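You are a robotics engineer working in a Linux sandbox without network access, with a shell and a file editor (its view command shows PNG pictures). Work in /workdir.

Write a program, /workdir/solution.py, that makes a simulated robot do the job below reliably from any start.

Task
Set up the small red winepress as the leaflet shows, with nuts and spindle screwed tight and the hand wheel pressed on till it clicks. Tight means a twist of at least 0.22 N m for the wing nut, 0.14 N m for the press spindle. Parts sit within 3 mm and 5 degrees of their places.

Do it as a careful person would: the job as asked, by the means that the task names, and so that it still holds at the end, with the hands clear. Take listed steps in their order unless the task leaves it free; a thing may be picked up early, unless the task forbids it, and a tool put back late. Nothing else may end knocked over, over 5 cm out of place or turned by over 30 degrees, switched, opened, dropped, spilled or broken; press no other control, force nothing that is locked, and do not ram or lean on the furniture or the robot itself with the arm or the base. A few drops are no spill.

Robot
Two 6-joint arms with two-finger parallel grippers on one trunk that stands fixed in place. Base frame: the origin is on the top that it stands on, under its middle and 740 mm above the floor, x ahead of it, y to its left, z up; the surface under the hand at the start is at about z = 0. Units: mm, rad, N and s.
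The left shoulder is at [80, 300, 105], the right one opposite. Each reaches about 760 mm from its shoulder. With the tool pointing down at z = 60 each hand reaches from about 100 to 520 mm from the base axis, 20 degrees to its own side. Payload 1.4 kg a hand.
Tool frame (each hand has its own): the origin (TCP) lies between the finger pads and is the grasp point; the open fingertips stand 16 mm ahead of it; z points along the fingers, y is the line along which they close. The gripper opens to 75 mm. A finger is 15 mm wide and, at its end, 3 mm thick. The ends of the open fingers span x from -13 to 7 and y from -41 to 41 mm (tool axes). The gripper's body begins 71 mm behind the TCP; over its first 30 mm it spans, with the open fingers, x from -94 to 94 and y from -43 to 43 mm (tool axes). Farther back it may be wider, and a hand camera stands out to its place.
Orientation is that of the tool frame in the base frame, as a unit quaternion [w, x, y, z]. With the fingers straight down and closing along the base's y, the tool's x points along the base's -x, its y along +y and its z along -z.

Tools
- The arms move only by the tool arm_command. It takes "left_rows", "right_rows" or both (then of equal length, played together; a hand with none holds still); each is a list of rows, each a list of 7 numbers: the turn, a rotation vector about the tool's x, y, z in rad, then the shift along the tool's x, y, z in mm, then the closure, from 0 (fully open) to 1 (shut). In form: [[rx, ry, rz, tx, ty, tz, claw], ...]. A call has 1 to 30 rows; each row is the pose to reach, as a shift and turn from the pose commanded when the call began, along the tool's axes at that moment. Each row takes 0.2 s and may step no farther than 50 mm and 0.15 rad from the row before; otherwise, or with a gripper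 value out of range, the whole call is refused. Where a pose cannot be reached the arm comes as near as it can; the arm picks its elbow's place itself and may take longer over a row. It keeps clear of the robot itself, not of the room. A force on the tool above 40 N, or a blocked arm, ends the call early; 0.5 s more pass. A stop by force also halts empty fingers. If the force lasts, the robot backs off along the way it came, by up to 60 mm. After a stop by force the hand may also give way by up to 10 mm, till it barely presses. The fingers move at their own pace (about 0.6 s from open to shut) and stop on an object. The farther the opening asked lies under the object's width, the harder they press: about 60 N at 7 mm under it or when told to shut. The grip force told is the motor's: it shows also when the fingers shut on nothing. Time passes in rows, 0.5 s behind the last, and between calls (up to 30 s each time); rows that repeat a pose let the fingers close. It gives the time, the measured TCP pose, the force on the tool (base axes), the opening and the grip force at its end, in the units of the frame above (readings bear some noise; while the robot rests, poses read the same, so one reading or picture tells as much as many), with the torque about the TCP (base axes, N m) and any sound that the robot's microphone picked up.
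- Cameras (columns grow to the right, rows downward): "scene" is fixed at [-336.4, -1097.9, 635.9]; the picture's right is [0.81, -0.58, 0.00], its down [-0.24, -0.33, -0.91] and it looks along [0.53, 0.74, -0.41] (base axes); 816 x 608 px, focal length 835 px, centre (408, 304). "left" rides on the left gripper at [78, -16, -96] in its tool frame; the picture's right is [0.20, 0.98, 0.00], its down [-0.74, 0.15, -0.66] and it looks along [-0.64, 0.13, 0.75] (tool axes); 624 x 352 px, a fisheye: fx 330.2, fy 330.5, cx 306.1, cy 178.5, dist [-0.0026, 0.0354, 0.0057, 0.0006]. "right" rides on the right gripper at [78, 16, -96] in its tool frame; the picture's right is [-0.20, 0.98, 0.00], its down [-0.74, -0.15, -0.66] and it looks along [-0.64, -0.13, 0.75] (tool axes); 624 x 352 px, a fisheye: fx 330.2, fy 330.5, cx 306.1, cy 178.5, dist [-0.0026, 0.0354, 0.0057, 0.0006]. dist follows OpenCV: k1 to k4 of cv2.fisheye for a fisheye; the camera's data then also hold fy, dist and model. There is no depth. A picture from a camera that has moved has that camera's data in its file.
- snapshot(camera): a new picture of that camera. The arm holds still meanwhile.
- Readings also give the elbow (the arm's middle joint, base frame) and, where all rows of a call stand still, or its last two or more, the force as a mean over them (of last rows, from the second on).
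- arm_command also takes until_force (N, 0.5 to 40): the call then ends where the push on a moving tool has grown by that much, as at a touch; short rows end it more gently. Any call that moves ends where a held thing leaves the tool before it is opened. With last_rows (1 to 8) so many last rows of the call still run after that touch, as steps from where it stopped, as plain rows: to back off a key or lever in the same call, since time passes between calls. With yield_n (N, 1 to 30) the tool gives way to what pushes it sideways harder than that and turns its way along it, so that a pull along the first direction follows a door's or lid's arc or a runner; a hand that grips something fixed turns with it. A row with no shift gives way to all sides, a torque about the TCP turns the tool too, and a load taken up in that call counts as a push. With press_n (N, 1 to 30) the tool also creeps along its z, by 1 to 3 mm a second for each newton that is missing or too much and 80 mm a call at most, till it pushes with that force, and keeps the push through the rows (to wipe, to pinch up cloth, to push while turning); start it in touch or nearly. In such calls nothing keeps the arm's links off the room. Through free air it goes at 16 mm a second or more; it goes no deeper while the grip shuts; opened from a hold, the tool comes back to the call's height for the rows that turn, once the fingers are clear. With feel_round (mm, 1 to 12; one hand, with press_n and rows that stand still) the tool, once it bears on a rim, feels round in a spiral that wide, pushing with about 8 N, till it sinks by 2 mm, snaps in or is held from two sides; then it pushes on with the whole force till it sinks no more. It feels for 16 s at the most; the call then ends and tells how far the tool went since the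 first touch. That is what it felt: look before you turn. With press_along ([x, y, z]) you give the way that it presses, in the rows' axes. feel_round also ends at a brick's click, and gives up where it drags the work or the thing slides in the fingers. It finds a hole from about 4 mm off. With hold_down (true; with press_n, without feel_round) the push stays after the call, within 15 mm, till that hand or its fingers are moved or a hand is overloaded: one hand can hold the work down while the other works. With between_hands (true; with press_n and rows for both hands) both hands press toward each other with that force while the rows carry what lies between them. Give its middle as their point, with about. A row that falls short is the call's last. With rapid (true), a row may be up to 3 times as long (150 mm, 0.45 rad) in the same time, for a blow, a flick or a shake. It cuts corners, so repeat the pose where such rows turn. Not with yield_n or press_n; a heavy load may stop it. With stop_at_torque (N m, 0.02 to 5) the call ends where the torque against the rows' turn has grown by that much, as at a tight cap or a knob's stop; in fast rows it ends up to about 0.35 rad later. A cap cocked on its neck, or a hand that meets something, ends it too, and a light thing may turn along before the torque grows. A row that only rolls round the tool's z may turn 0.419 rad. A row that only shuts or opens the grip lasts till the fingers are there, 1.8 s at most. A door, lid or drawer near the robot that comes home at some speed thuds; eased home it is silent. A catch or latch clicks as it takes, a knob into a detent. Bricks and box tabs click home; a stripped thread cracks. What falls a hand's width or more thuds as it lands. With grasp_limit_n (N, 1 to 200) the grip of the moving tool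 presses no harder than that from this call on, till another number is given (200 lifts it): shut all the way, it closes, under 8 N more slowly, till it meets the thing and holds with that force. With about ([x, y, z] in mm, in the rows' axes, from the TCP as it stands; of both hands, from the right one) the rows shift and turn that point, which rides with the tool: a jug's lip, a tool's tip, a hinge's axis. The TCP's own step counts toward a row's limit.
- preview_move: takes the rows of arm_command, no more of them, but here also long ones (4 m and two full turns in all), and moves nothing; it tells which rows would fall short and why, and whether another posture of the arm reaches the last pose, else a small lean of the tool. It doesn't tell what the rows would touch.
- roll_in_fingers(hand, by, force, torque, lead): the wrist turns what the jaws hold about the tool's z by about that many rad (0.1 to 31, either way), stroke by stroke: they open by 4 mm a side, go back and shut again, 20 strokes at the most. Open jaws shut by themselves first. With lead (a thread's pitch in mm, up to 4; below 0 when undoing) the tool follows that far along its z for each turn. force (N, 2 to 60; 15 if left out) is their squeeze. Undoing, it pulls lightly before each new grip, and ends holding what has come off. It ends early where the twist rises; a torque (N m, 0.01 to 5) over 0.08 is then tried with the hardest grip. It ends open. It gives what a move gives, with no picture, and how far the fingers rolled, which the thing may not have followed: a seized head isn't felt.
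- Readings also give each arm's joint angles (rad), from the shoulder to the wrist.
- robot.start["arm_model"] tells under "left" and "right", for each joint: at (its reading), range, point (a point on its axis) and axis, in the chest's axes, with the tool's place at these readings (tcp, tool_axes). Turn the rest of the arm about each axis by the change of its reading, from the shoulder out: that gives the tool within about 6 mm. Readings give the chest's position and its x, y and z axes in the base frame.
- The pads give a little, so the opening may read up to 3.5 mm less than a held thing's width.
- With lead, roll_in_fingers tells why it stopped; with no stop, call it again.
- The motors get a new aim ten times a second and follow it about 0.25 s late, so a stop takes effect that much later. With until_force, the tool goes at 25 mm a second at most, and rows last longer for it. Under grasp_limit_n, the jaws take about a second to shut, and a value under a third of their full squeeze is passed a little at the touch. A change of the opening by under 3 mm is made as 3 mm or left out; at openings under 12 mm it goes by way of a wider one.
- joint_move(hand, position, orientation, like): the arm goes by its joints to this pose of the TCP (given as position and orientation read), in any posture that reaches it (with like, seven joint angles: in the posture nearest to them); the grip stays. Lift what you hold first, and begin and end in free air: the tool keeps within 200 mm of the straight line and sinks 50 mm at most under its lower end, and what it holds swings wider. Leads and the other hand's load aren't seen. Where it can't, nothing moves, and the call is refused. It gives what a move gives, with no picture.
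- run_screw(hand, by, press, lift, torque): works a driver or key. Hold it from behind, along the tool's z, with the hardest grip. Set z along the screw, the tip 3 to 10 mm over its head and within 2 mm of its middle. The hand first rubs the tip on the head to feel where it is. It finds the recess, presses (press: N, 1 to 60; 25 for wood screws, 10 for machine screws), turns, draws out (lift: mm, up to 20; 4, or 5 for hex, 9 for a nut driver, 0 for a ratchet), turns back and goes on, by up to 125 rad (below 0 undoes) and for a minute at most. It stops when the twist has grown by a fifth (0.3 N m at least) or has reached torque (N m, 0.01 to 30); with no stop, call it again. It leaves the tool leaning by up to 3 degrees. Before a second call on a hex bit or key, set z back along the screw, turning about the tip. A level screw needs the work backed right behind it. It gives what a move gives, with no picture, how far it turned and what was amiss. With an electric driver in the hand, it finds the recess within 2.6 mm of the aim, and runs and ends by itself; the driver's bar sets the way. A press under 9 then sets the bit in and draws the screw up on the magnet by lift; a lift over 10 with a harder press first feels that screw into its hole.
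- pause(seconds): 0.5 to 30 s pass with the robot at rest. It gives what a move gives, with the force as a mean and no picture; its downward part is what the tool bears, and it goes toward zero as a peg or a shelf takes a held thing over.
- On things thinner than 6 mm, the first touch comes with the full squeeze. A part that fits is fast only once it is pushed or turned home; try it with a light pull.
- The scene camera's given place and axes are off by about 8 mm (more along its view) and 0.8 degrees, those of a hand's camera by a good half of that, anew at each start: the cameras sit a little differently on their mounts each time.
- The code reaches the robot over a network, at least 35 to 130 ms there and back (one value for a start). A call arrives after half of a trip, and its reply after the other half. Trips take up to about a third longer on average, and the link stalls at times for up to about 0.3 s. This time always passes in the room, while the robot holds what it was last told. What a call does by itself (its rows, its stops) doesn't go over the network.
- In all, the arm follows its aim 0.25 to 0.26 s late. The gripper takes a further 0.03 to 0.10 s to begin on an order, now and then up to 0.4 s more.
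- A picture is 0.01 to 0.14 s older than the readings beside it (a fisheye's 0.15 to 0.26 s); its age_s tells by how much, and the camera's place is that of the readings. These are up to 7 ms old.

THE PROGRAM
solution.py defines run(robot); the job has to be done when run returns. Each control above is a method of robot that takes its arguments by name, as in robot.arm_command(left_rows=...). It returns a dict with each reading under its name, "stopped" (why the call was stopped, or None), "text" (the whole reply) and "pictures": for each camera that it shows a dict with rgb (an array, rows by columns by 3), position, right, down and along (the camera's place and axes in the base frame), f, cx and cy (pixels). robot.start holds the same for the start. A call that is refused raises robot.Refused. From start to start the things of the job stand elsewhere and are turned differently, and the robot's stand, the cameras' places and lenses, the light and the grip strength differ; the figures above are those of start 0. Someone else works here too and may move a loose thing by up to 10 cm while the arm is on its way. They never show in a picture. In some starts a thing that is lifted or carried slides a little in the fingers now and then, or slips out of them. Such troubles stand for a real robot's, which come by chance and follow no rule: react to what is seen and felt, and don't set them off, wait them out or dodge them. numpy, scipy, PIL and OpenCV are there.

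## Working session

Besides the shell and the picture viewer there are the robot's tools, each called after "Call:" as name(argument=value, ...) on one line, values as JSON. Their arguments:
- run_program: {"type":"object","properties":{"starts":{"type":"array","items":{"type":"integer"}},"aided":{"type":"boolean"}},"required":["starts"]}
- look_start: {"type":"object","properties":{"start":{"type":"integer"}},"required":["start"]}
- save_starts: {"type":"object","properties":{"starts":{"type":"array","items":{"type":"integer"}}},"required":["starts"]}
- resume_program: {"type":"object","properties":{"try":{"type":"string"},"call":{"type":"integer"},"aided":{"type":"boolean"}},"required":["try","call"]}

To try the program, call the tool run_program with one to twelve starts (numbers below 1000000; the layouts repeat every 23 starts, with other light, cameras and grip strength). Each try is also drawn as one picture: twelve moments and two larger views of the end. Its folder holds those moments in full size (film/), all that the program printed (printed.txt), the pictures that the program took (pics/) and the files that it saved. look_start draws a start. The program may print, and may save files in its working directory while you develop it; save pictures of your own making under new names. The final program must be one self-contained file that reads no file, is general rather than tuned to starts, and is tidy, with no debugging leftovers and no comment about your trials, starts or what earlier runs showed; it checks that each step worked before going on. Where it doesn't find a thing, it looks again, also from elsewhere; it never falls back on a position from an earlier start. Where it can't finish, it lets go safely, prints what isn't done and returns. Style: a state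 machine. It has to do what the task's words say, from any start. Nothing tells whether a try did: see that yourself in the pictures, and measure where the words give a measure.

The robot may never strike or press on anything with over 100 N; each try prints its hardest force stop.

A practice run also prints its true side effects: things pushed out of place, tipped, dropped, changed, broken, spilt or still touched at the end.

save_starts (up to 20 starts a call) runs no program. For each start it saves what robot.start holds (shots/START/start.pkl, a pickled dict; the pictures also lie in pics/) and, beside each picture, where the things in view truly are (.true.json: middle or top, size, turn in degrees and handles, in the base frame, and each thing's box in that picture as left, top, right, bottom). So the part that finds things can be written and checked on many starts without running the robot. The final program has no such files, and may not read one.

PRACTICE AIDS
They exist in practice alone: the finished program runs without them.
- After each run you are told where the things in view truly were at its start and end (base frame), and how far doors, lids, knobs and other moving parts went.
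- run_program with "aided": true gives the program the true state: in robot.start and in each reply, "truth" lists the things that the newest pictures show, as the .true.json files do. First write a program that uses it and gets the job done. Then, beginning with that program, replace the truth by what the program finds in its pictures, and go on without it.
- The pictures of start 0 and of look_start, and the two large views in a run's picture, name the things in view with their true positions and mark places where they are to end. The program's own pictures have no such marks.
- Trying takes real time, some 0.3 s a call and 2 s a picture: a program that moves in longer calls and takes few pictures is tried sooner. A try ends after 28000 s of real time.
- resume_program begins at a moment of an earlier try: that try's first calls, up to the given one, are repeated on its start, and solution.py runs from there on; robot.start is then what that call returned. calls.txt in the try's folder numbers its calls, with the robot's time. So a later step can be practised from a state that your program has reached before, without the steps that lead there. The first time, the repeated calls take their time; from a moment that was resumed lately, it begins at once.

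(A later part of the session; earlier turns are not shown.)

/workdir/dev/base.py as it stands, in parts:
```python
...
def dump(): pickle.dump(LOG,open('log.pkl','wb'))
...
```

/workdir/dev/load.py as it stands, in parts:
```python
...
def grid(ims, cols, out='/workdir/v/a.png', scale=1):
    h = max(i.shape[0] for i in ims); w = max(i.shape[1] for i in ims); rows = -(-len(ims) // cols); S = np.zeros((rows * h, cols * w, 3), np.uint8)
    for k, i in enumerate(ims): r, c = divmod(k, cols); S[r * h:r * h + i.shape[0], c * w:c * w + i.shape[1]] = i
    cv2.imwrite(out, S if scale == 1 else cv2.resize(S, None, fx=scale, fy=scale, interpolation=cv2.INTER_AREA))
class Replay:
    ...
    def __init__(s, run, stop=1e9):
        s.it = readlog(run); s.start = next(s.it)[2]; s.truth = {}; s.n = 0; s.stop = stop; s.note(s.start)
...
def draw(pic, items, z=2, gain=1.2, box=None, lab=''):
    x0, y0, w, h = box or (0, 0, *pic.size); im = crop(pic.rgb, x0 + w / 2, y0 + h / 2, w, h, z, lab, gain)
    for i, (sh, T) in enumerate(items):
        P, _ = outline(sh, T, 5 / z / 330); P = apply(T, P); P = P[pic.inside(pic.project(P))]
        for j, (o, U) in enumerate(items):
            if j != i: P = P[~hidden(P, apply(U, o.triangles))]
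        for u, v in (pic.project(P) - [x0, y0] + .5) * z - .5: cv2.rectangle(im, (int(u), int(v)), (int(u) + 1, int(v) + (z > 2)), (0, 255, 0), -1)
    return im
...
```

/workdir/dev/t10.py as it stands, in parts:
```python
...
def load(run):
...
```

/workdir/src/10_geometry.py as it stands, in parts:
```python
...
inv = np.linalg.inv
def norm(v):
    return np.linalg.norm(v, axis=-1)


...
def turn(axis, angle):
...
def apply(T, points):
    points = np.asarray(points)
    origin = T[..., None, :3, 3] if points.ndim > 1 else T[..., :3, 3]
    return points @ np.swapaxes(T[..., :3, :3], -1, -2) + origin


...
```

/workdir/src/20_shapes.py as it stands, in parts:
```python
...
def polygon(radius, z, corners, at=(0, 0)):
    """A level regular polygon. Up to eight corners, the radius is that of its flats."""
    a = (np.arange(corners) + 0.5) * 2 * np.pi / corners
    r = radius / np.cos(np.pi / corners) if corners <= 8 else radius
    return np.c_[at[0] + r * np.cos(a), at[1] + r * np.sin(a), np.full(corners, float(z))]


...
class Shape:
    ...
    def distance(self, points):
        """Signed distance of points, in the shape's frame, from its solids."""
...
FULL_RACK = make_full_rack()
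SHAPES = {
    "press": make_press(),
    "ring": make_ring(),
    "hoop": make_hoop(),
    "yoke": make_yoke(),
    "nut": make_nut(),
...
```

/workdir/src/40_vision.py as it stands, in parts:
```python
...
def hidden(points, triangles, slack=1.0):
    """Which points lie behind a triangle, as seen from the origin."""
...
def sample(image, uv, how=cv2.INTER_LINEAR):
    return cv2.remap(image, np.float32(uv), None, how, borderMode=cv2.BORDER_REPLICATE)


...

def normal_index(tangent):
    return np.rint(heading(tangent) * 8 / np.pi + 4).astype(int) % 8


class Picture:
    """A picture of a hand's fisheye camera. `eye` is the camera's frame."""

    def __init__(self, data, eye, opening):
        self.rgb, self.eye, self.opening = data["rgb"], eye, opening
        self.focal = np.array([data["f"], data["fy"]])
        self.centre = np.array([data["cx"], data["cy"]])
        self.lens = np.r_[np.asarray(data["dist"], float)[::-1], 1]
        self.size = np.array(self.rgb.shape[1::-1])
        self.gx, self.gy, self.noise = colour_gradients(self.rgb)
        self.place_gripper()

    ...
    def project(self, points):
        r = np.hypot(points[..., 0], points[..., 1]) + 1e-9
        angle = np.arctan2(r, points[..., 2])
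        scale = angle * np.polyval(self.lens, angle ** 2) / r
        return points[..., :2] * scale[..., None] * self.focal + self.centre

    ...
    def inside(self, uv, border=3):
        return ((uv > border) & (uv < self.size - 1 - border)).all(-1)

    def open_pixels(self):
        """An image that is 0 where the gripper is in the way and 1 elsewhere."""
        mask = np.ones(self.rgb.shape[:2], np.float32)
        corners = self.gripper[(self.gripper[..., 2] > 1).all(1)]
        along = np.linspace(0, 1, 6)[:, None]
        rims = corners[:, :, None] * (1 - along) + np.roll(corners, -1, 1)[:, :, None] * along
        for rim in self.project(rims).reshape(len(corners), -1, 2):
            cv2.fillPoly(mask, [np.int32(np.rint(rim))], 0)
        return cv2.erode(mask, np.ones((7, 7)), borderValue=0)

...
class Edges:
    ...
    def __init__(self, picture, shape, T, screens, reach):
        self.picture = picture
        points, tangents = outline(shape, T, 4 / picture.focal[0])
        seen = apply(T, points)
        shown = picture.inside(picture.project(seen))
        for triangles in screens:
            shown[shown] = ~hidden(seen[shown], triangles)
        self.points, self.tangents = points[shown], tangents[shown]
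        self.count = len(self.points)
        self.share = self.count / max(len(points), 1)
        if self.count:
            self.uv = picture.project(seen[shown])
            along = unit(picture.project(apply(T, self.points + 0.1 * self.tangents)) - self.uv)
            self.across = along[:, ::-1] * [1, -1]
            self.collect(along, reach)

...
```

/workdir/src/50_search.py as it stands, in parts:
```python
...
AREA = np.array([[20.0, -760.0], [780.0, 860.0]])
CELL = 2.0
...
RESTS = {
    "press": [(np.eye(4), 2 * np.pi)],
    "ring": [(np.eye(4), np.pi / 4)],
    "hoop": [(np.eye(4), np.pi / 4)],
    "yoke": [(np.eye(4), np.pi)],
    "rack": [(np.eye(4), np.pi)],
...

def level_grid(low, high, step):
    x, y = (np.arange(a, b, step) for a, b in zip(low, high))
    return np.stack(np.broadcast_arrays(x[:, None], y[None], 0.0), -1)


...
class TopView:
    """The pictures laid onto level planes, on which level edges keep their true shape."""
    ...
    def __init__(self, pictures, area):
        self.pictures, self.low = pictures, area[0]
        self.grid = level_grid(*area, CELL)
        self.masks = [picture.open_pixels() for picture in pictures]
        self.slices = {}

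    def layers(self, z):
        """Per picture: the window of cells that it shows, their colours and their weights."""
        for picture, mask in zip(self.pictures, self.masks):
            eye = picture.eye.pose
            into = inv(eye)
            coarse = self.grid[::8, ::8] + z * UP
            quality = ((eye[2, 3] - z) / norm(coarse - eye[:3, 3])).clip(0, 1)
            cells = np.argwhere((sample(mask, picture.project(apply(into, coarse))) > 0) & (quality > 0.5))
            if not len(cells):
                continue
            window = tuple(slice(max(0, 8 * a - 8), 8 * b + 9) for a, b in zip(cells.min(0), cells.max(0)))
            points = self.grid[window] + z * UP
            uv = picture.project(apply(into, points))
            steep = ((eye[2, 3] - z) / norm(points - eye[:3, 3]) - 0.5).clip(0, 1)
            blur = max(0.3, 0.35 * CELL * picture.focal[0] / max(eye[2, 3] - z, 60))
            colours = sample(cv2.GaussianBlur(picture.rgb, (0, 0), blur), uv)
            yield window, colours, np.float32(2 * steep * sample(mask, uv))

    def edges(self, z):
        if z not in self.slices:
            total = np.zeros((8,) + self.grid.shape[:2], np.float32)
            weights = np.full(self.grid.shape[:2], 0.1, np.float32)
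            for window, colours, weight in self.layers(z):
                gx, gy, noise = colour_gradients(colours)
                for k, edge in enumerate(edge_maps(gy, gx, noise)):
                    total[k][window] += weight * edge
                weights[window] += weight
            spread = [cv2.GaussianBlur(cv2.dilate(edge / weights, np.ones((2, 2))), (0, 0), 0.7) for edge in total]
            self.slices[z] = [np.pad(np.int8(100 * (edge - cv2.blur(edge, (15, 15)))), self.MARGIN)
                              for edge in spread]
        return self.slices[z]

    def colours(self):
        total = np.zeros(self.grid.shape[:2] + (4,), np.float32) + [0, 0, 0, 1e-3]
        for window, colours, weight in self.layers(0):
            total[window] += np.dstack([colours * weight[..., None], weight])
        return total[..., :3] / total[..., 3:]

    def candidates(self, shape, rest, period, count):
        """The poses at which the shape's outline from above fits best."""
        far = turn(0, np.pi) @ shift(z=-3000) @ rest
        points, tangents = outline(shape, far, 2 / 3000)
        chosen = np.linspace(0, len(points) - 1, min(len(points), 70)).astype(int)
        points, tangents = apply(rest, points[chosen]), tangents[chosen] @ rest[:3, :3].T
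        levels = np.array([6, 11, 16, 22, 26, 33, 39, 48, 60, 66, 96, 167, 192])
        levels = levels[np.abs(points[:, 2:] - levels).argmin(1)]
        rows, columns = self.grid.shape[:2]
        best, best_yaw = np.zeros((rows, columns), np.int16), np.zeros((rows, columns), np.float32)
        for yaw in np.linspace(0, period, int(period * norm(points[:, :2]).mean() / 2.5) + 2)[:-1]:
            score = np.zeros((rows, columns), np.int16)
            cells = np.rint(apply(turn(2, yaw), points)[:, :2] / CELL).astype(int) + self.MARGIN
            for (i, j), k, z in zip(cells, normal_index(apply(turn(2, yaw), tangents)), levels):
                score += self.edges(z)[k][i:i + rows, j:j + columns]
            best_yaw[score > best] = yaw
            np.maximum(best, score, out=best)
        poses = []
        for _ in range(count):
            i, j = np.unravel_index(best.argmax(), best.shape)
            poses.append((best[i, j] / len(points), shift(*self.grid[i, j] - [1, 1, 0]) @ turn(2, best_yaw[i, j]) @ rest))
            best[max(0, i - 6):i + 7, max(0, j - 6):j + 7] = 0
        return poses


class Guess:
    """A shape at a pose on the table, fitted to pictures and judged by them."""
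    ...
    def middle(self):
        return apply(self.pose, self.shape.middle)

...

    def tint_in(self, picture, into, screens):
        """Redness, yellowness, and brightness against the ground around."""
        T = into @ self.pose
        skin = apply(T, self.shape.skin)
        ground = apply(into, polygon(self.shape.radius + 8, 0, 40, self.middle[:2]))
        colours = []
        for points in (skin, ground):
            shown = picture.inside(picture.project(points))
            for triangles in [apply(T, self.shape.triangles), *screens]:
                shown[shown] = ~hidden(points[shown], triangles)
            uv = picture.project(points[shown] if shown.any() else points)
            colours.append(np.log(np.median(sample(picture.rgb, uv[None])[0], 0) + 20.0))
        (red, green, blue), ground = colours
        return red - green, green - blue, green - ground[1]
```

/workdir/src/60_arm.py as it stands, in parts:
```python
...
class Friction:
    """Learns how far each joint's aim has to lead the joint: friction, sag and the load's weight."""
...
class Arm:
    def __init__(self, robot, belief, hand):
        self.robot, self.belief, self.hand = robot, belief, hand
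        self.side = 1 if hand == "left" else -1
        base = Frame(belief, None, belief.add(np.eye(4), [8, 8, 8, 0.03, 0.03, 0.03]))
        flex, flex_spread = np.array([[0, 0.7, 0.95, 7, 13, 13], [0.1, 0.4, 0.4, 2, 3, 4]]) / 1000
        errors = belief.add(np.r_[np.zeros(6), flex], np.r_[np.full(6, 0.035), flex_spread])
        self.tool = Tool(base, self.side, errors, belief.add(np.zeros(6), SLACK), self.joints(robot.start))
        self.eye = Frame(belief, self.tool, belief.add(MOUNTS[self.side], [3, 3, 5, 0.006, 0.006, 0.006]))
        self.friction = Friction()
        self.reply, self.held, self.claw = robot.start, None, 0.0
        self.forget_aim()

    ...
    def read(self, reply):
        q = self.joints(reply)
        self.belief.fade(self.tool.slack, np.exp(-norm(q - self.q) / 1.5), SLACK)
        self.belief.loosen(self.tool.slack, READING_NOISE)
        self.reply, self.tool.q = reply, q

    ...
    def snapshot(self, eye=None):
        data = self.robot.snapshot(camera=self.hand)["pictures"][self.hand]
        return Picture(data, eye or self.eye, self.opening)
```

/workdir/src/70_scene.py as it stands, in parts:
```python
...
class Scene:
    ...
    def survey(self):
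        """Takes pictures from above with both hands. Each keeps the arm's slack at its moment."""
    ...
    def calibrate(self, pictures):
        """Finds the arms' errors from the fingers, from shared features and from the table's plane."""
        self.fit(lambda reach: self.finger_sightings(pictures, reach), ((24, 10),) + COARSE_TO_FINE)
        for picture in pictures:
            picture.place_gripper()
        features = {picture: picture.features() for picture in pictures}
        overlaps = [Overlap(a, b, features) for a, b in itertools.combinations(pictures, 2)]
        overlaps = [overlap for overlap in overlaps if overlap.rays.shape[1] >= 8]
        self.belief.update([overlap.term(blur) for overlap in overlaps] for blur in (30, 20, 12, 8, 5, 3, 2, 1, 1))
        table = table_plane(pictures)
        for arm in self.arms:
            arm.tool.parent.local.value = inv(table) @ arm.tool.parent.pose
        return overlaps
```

View /workdir/v/a.png

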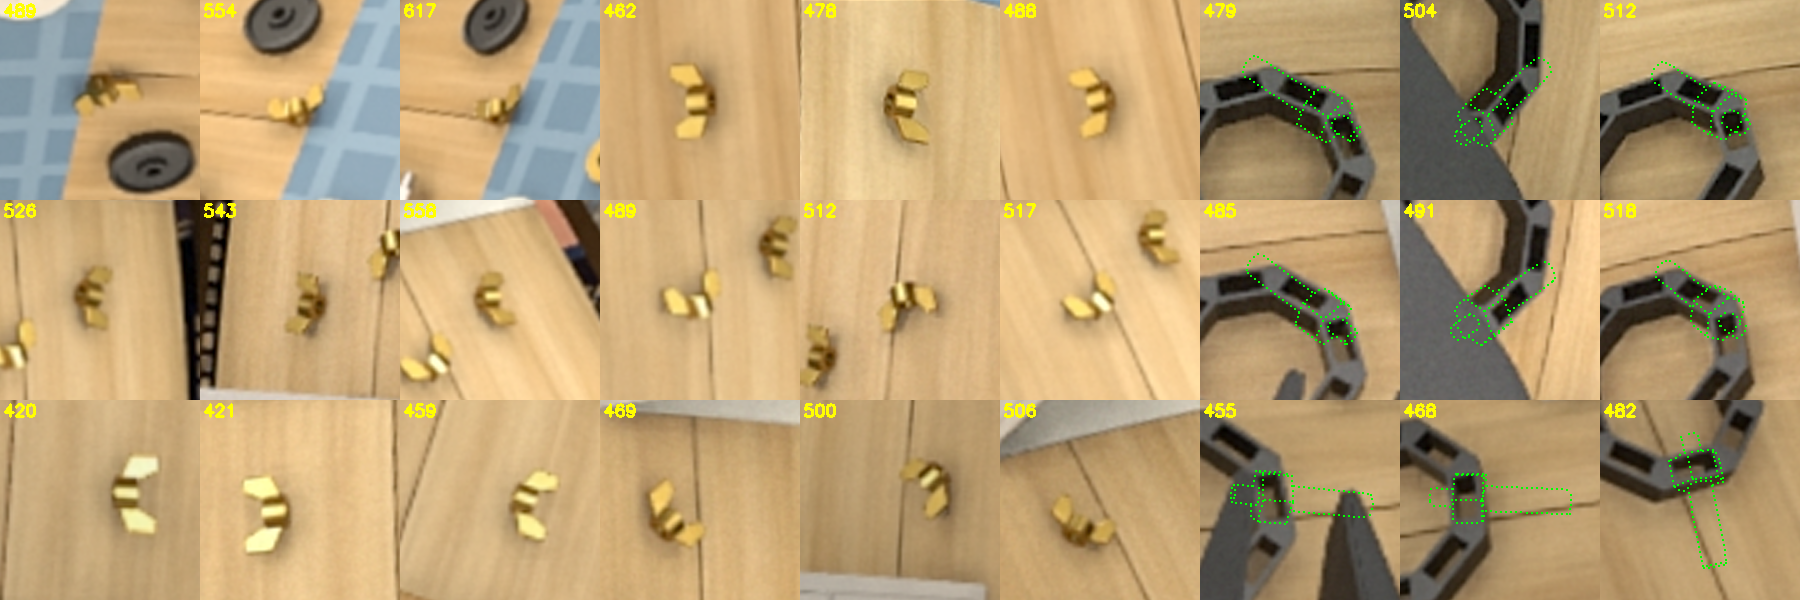

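```bash
cd /workdir && python3 - <<'E'
s=open('/workdir/src/40_vision.py').read()
s=s.replace('''def normal_index(''','''def tints(rgb):
    """Redness, yellowness and brightness, on a log scale."""
    return np.log(np.float32(rgb) + 20) @ np.float32([[1, 0, 0], [-1, 1, 1], [0, -1, 0]])


def normal_index(''')
s=s.replace('''    def __init__(self, data, eye, opening):
        self.rgb, self.eye, self.opening = data["rgb"], eye, opening
''','''    def __init__(self, data, eye, opening, wood):
        self.rgb, self.eye, self.opening, self.wood = data["rgb"], eye, opening, wood
''')
s=s.replace('''`eye` is the camera's frame."""''','''`eye` is its frame, `wood` the table's tint in that camera."""''')
s=s.replace('''    def open_pixels(self):''','''    def shows(self, points, screens):
        """Which points, given in the camera's frame, are in the picture and behind none of the screens."""
        shown = self.inside(self.project(points))
        for triangles in screens:
            shown[shown] = ~hidden(points[shown], triangles)
        return shown

    def tints_at(self, points):
        return tints(sample(self.rgb, self.project(points)[None])[0]) if len(points) else np.zeros((0, 3))

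    def against_wood(self, tint):
        """A tint less the wood's, free of the camera's colour cast and saturation."""
        return (tint - self.wood) / [self.wood[1] + self.wood[0], self.wood[1] + self.wood[0], 1]

    def open_pixels(self):''')
s=s.replace('''        shown = picture.inside(picture.project(seen))
        for triangles in screens:
            shown[shown] = ~hidden(seen[shown], triangles)
        self.points''','''        shown = picture.shows(seen, screens)
        self.points''')
open('/workdir/src/40_vision.py','w').write(s)

s=open('/workdir/src/60_arm.py').read()
s=s.replace("eye or self.eye, self.opening)","eye or self.eye, self.opening, self.wood)")
s=s.replace("        self.friction = Friction()\n","        self.friction, self.wood = Friction(), np.zeros(3)\n")
open('/workdir/src/60_arm.py','w').write(s)

s=open('/workdir/src/50_search.py').read()
a=s.index('    def tint_in(self')
s=s[:a]+'''    def tint_in(self, picture, into, screens):
        T = into @ self.pose
        skin, ground = apply(T, self.shape.skin), apply(into, polygon(self.shape.radius + 8, 0, 40, self.middle[:2]))
        own, around = (picture.tints_at(points[picture.shows(points, [apply(T, self.shape.triangles), *screens])])
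                       for points in (skin, ground))
        if not len(own) or not len(around):
            return np.zeros(3)
        return np.r_[picture.against_wood(np.median(own, 0))[:2], np.median(own[:, 2]) - np.median(around[:, 2])]
'''
s=s.replace('''    def colours(self):
        total = np.zeros(self.grid.shape[:2] + (4,), np.float32) + [0, 0, 0, 1e-3]
        for window, colours, weight in self.layers(0):
            total[window] += np.dstack([colours * weight[..., None], weight])
        return total[..., :3] / total[..., 3:]
''','''    def tints(self, z):
        """Each cell's tint against the wood; far from any tint where no picture shows the cell."""
        total = np.zeros(self.grid.shape[:2] + (4,), np.float32) + [0.01, 0.01, 0.01, 1e-3]
        for picture, window, colours, weight in self.layers(z):
            total[window] += np.dstack([picture.against_wood(tints(colours)) * weight[..., None], weight])
        return np.float32(total[..., :3] / total[..., 3:])
''')
s=s.replace("yield window, colours,","yield picture, window, colours,").replace("for window, colours, weight in self.layers(z):\n                gx","for _, window, colours, weight in self.layers(z):\n                gx")
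s=s.replace('''        self.slices = {}
''','''        self.slices, self.paint = {}, self.tints(10)
''')
s=s.replace('''    def candidates(self, shape, rest, period, count):
        """The poses at which the shape's outline from above fits best."""''','''    def candidates(self, kind, shape, rest, period, allowed, count):
        """The poses at which the shape's outline from above and its colour fit best."""''')
s=s.replace('''        rows, columns = self.grid.shape[:2]
        best,''','''        rows, columns = self.grid.shape[:2]
        skin = apply(rest, shape.skin[::8])
        paint = np.exp(-tint_misfit(kind, self.paint, 2) / 2) * 20 * len(points) / len(skin)
        paint = np.pad(np.int16(paint), self.MARGIN)
        best,''')
s=s.replace('''            best_yaw[score > best]''','''            for i, j in np.rint(apply(turn(2, yaw), skin)[:, :2] / CELL).astype(int) + self.MARGIN:
                score += paint[i:i + rows, j:j + columns]
            best_yaw[score > best]''')
s=s.replace('''        poses = []
        for _ in range(count):''','''        poses, best = [], best * allowed
        for _ in range(count):''')
s=s.replace('''def level_grid(''','''# Redness, yellowness and brightness against the table's wood, and how much they vary.
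RED, BLACK, OAK = (0.7, -0.4, -0.5), (-0.25, -0.45, -0.75), (0.12, 0.2, -0.3)
TINTS = {
    "press": ((0.45, -0.15, -0.5), (0.3, 0.2, 0.4)), "hoop": (RED, (0.35, 0.2, 0.4)), "yoke": (RED, (0.35, 0.2, 0.4)),
    "ring": (BLACK, (0.15, 0.2, 0.3)), "wheel": (BLACK, (0.15, 0.2, 0.3)),
    "rack": (OAK, (0.12, 0.2, 0.3)), "stave": (OAK, (0.12, 0.2, 0.3)), "plunger": (OAK, (0.12, 0.2, 0.3)),
    "block": ((-0.03, 0, 0), (0.1, 0.15, 0.2)), "parcel": ((-0.06, -0.03, 0.02), (0.08, 0.12, 0.12)),
    "beaker": ((-0.06, -0.15, -0.2), (0.12, 0.15, 0.2)), "nut": ((-0.03, 0.4, -0.1), (0.12, 0.18, 0.3)),
    "spindle": ((-0.22, -0.42, -0.25), (0.1, 0.16, 0.3)),
}


def tint_misfit(kind, tint, channels=3):
    usual, spread = TINTS[kind]
    return (((tint - usual) / spread)[..., :channels] ** 2).sum(-1)


def level_grid(''')
open('/workdir/src/50_search.py','w').write(s)

s=open('/workdir/src/70_scene.py').read()
s=s.replace('''        return overlaps
''','''        ahead = level_grid((120, -150), (500, 150), 10).reshape(-1, 3)
        for arm in self.arms:
            own = [(picture, apply(inv(picture.eye.pose), ahead)) for picture in pictures if picture.wood is arm.wood]
            seen = [picture.tints_at(points[picture.shows(points, [picture.gripper])]) for picture, points in own]
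            arm.wood[:] = np.median(np.concatenate(seen), 0)
        return overlaps
''')
open('/workdir/src/70_scene.py','w').write(s)
E
cat > dev/t12.py <<'E'
exec(open('/workdir/dev/load.py').read())
out=[];ims=[]
for run in sys.argv[2:]:
    r=Replay(run);sc=Scene(r);pics=sc.survey();t0=time.time();sc.calibrate(pics);t1=time.time()
    print(run,[a.wood for a in sc.arms])
    top=TopView(pics,AREA);screens={p:[p.gripper] for p in pics};allowed=np.ones(top.grid.shape[:2],bool);G=[]
    for kind in ('press','ring','hoop','yoke','rack','block','plunger','wheel','beaker','parcel','spindle','nut'):
        sh=FULL_RACK if kind=='rack' else SHAPES[kind];L=[]
        for s,T in top.candidates(kind,sh,*RESTS[kind][0],allowed,6 if kind in('nut','spindle','parcel','wheel','beaker') else 2):
            g=Guess(kind,sh,T,pics,screens);near=[k[0] for k in r.truth if np.hypot(*(g.middle[:2]-k[1:]))<20]
            out.append((run,kind,s,g.support,g.tint,g.middle,near,tint_misfit(kind,g.tint)));L.append(g)
        g=max(L,key=lambda g:g.support-0.02*tint_misfit(kind,g.tint));G.append(g)
        allowed&=sh.distance(apply(inv(g.pose),top.grid+[0,0,4]))>8
    for g in G[-2:]+G[4:5]:
        V=[]
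        for p in pics:
            P=apply(inv(p.eye.pose),g.middle[None]);uv=p.project(P)
            if p.inside(uv,15)[0] and not hidden(P,p.gripper)[0]: V.append((norm(P)[0],uv[0],p))
        V.sort(key=lambda v:v[0]);w=160 if g.kind=='rack' else 70
        for d,uv,p in (V*3)[:3]: ims.append(draw(p,[(g.shape,inv(p.eye.pose)@g.pose)],200/w,1.2,(uv[0]-w/2,uv[1]-w/2,w,w),f'{d:.0f}'))
pickle.dump((out,ims),open(sys.argv[1],'wb'))
E
cat > dev/t12b.py <<'E'
exec(open('/workdir/dev/load.py').read())
(a,b),(c,d)=pickle.load(open('/tmp/a.pkl','rb')),pickle.load(open('/tmp/b.pkl','rb'));O=a+c;grid(b+d,9)
for kind in dict.fromkeys(o[1] for o in O):
    print(kind)
    for run in dict.fromkeys(o[0] for o in O):
        L=sorted([o for o in O if o[:2]==(run,kind)],key=lambda o:-o[3]+0.02*o[7])[:{'nut':3,'spindle':2,'parcel':2,'wheel':2,'beaker':2}.get(kind,1)]
        print(' ',run[9:],' | '.join(f"{'*' if kind in o[6] else ''}{o[2]:.0f} {o[3]:.2f} {o[4][0]:.2f},{o[4][1]:.2f},{o[4][2]:.2f}" for o in L),end='\n' if len(L)>1 else ';')
E
export OMP_NUM_THREADS=1 OPENBLAS_NUM_THREADS=1
python3 dev/t12.py /tmp/a.pkl 008_start1 008_start10 008_start13 > /tmp/a.txt 2>&1 & python3 dev/t12.py /tmp/b.pkl 008_start14 008_start21 008_start40; wait; cat /tmp/a.txt; python3 dev/t12b.py
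```

```text
008_start14 [array([0.19, 0.32, 5.29]), array([0.18, 0.34, 5.33])]
008_start21 [array([0.16, 0.26, 5.25]), array([0.13, 0.23, 5.24])]
008_start40 [array([0.18, 0.33, 5.08]), array([0.21, 0.35, 4.98])]
008_start1 [array([0.19, 0.34, 5.15]), array([0.2 , 0.36, 5.2 ])]
008_start10 [array([0.12, 0.31, 5.31]), array([0.18, 0.32, 5.19])]
008_start13 [array([0.17, 0.34, 5.24]), array([0.23, 0.39, 5.23])]
press
  1 37 0.53 0.18,-0.06,-0.47;  10 35 0.46 0.20,0.05,-0.50;  13 36 0.58 0.19,-0.01,-0.46;  14 40 0.61 0.20,0.03,-0.48;  21 34 0.57 0.33,-0.54,-0.58;  40 33 0.54 0.17,-0.07,-0.45;ring
  1 *47 0.63 -0.08,-0.26,-0.66;  10 *42 0.63 -0.12,-0.33,-0.86;  13 *43 0.55 -0.10,-0.29,-0.72;  14 *46 0.65 -0.08,-0.22,-0.74;  21 *42 0.62 -0.17,-0.32,-0.74;  40 *44 0.67 -0.16,-0.35,-0.84;hoop
  1 *46 0.80 0.87,-0.23,-0.75;  10 *46 0.82 1.02,-0.25,-0.63;  13 *44 0.61 1.01,-0.15,-0.72;  14 *47 0.80 0.84,-0.18,-0.70;  21 *43 0.76 1.00,-0.19,-0.65;  40 *50 0.73 0.54,-0.35,-0.33;yoke
  1 *54 0.71 0.45,-0.47,-0.46;  10 *56 0.72 0.60,-0.51,-0.34;  13 *56 0.72 0.60,-0.43,-0.55;  14 *58 0.73 0.80,-0.38,-0.59;  21 *46 0.68 0.68,-0.59,-0.38;  40 *42 0.48 0.63,-0.45,-0.55;rack
  1 35 0.56 0.11,0.15,-0.50;  10 28 0.46 0.24,0.31,-0.54;  13 32 0.39 0.10,0.18,-0.28;  14 36 0.56 0.10,0.15,-0.49;  21 27 0.54 0.10,0.20,-0.41;  40 24 0.46 0.11,0.24,-0.40;block
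  1 71 0.62 -0.05,-0.05,-0.03;  10 67 0.71 -0.07,-0.01,-0.09;  13 70 0.69 -0.06,-0.06,0.07;  14 69 0.71 -0.06,-0.04,-0.07;  21 64 0.60 -0.10,-0.03,0.11;  40 69 0.57 -0.07,-0.03,0.00;plunger
  1 52 0.60 0.14,0.23,-0.23;  10 *49 0.60 0.12,0.28,-0.21;  13 *52 0.63 0.13,0.24,-0.21;  14 *43 0.71 0.16,0.32,-0.29;  21 *45 0.54 0.17,0.38,-0.24;  40 *57 0.73 0.13,0.23,-0.22;wheel
  1 49 0.60 -0.29,-0.56,-0.66 | 29 0.19 -0.31,-0.52,-0.09
  10 55 0.71 -0.37,-0.59,-0.68 | 33 0.48 -0.02,-0.13,-0.22
  13 45 0.60 -0.25,-0.46,-0.66 | 30 0.17 -0.29,-0.48,-0.08
  14 50 0.70 -0.31,-0.57,-0.71 | 33 0.35 -0.60,-0.82,0.01
  21 45 0.67 -0.48,-0.78,-0.68 | 39 0.55 -0.01,-0.21,-0.28
  40 48 0.63 -0.31,-0.53,-0.66 | 36 0.47 -0.06,-0.16,-0.24
beaker
  1 *58 0.54 -0.20,-0.27,-0.27 | 41 0.34 -0.06,-0.33,-0.23
  10 *52 0.46 -0.22,-0.25,-0.24 | 42 0.37 -0.02,-0.15,-0.20
  13 *62 0.68 -0.18,-0.26,-0.15 | 47 0.33 -0.07,-0.20,-0.22
  14 *55 0.47 0.00,-0.15,-0.31 | 47 0.35 -0.09,-0.33,-0.23
  21 *52 0.45 -0.13,-0.33,-0.26 | 42 0.40 -0.15,-0.26,-0.17
  40 *53 0.52 -0.22,-0.27,-0.10 | 40 0.35 -0.07,-0.20,-0.22
parcel
  1 *42 0.41 -0.05,-0.04,-0.02 | 35 0.44 -0.01,-0.08,-0.25
  10 *38 0.43 -0.05,-0.00,0.01 | 44 0.47 -0.14,-0.20,-0.22
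  13 43 0.47 -0.07,-0.15,-0.11 | *40 0.38 -0.02,-0.03,0.08
  14 *39 0.52 -0.04,-0.04,-0.03 | 36 0.42 0.01,-0.07,-0.31
  21 *42 0.44 -0.12,-0.02,-0.06 | 39 0.43 -0.01,-0.05,-0.28
  40 49 0.51 -0.16,-0.23,-0.11 | *52 0.36 -0.08,-0.04,0.09
spindle
  1 24 0.20 -0.25,-0.47,0.03 | 24 0.19 -0.19,-0.40,0.00
  10 26 0.31 -0.11,-0.20,-0.41 | 23 0.23 -0.21,-0.37,-0.03
  13 27 0.27 -0.28,-0.48,0.09 | 25 0.23 -0.28,-0.47,0.08
  14 23 0.23 -0.24,-0.48,-0.01 | 24 0.20 -0.25,-0.48,0.04
  21 20 0.38 -0.21,-0.37,-0.34 | 19 0.17 -0.18,-0.45,-0.28
  40 *25 0.29 -0.14,-0.28,-0.16 | 24 0.26 -0.25,-0.43,0.07
nut
  1 *35 0.48 -0.05,0.28,-0.18 | 33 0.28 -0.08,0.22,-0.25 | 31 0.28 -0.23,-0.07,-0.14
  10 *32 0.41 0.01,0.51,-0.12 | 30 0.33 -0.20,0.22,0.09 | 32 0.30 -0.20,0.22,0.09
  13 *27 0.40 0.06,0.45,-0.30 | 35 0.32 -0.06,0.32,-0.09 | 28 0.26 -0.07,0.33,-0.49
  14 *32 0.45 0.06,0.45,-0.22 | 32 0.28 -0.12,0.17,-0.27 | 29 0.25 -0.15,0.10,-0.10
  21 *37 0.55 -0.14,0.37,-0.01 | *28 0.52 -0.14,0.60,0.00 | 26 0.22 -0.22,0.49,0.15
  40 *35 0.49 0.00,0.47,-0.08 | *31 0.37 0.09,0.50,-0.15 | 35 0.35 -0.17,0.28,0.15
```

View /workdir/v/a.png

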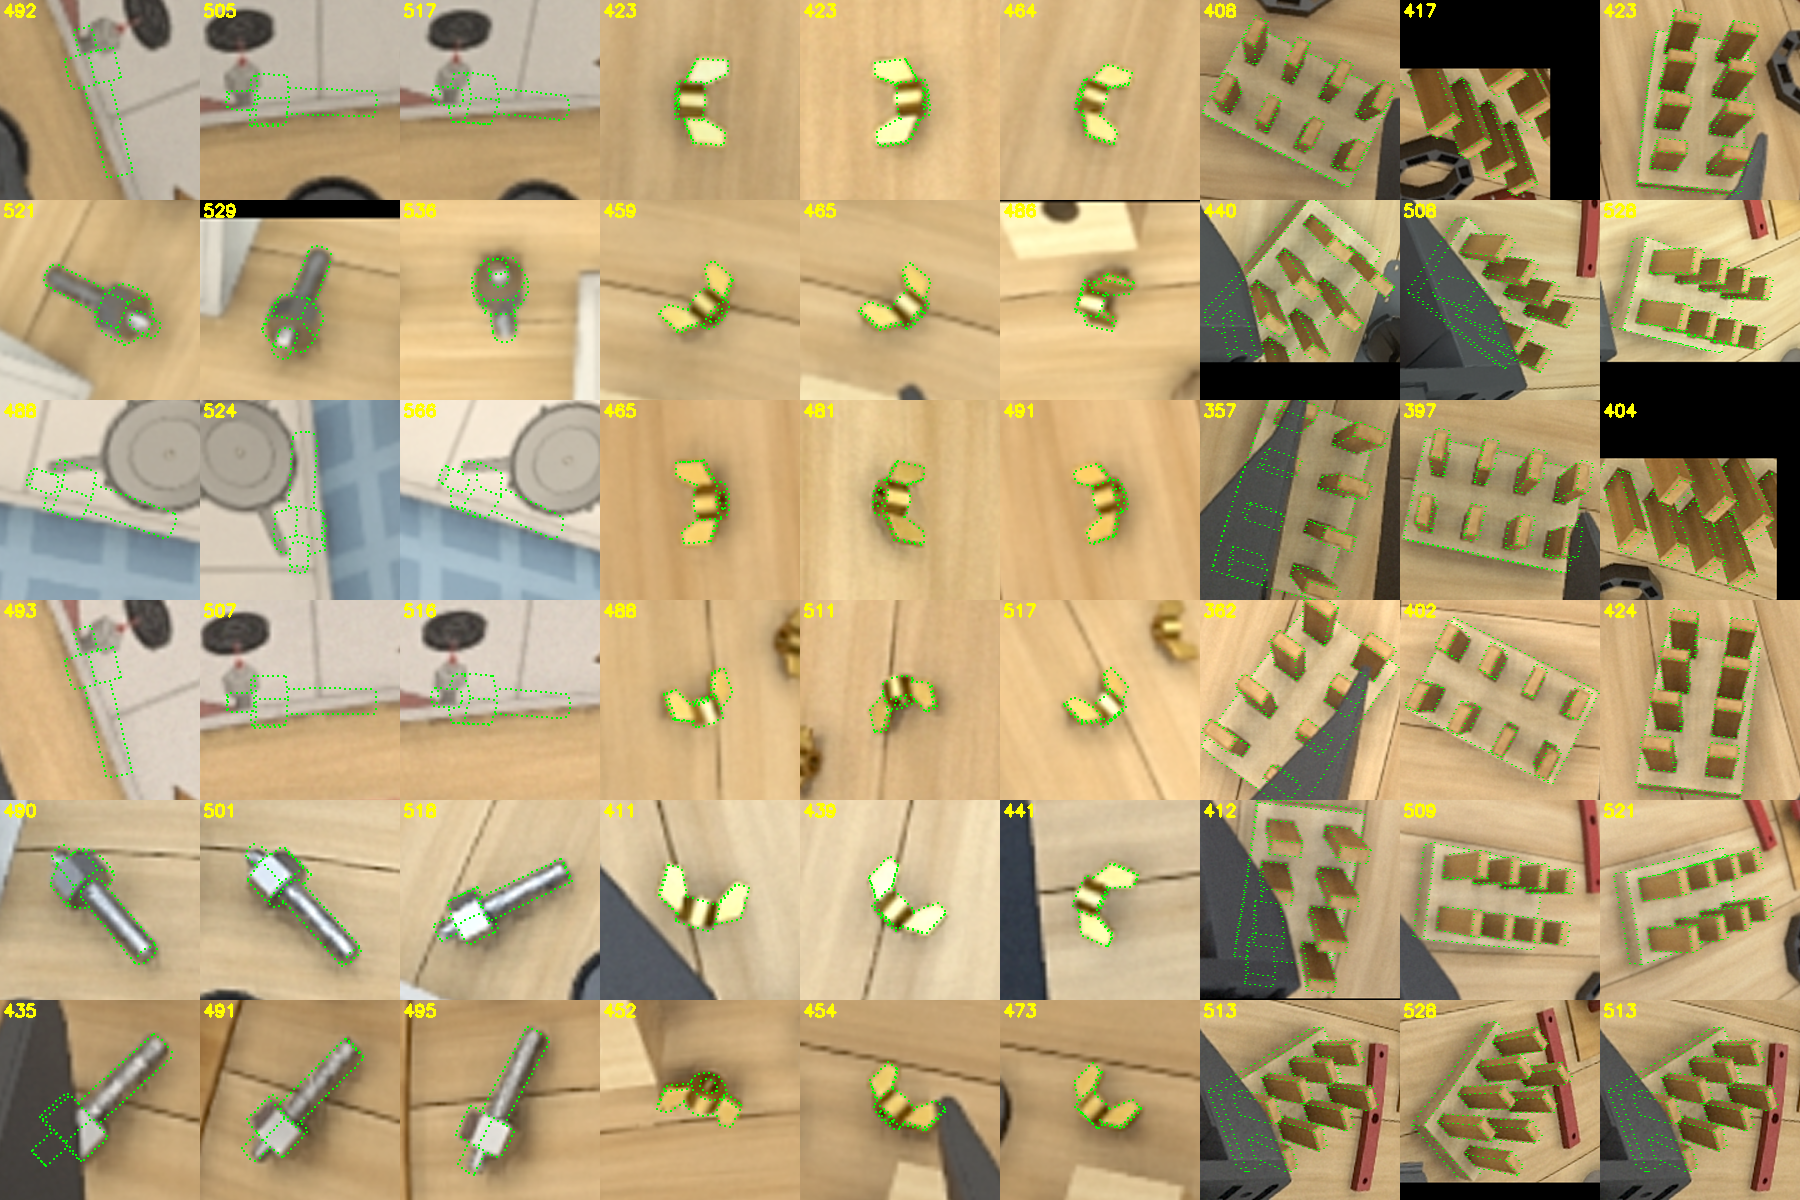

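```bash
cd /workdir; ls; wc -l src/*.py; cat build.sh
```

```text
__pycache__
build.sh
dev
pics
runs
sheet.py
shots
solution.py
src
start0
v
  159 src/10_geometry.py
  215 src/20_shapes.py
  147 src/30_belief.py
  234 src/40_vision.py
  194 src/50_search.py
  151 src/60_arm.py
  112 src/70_scene.py
 1212 total
#!/bin/bash
# ./build.sh            -> final program ; ./build.sh dev/x.py ... -> with dev tails
cd /workdir
out=${OUT:-solution.py}
: > $out
first=1
for f in src/*.py "$@"; do
  [ $first = 1 ] || printf '\n\n' >> $out
  first=0
  cat $f >> $out
done
python3 -m py_compile $out && wc -l $out
```

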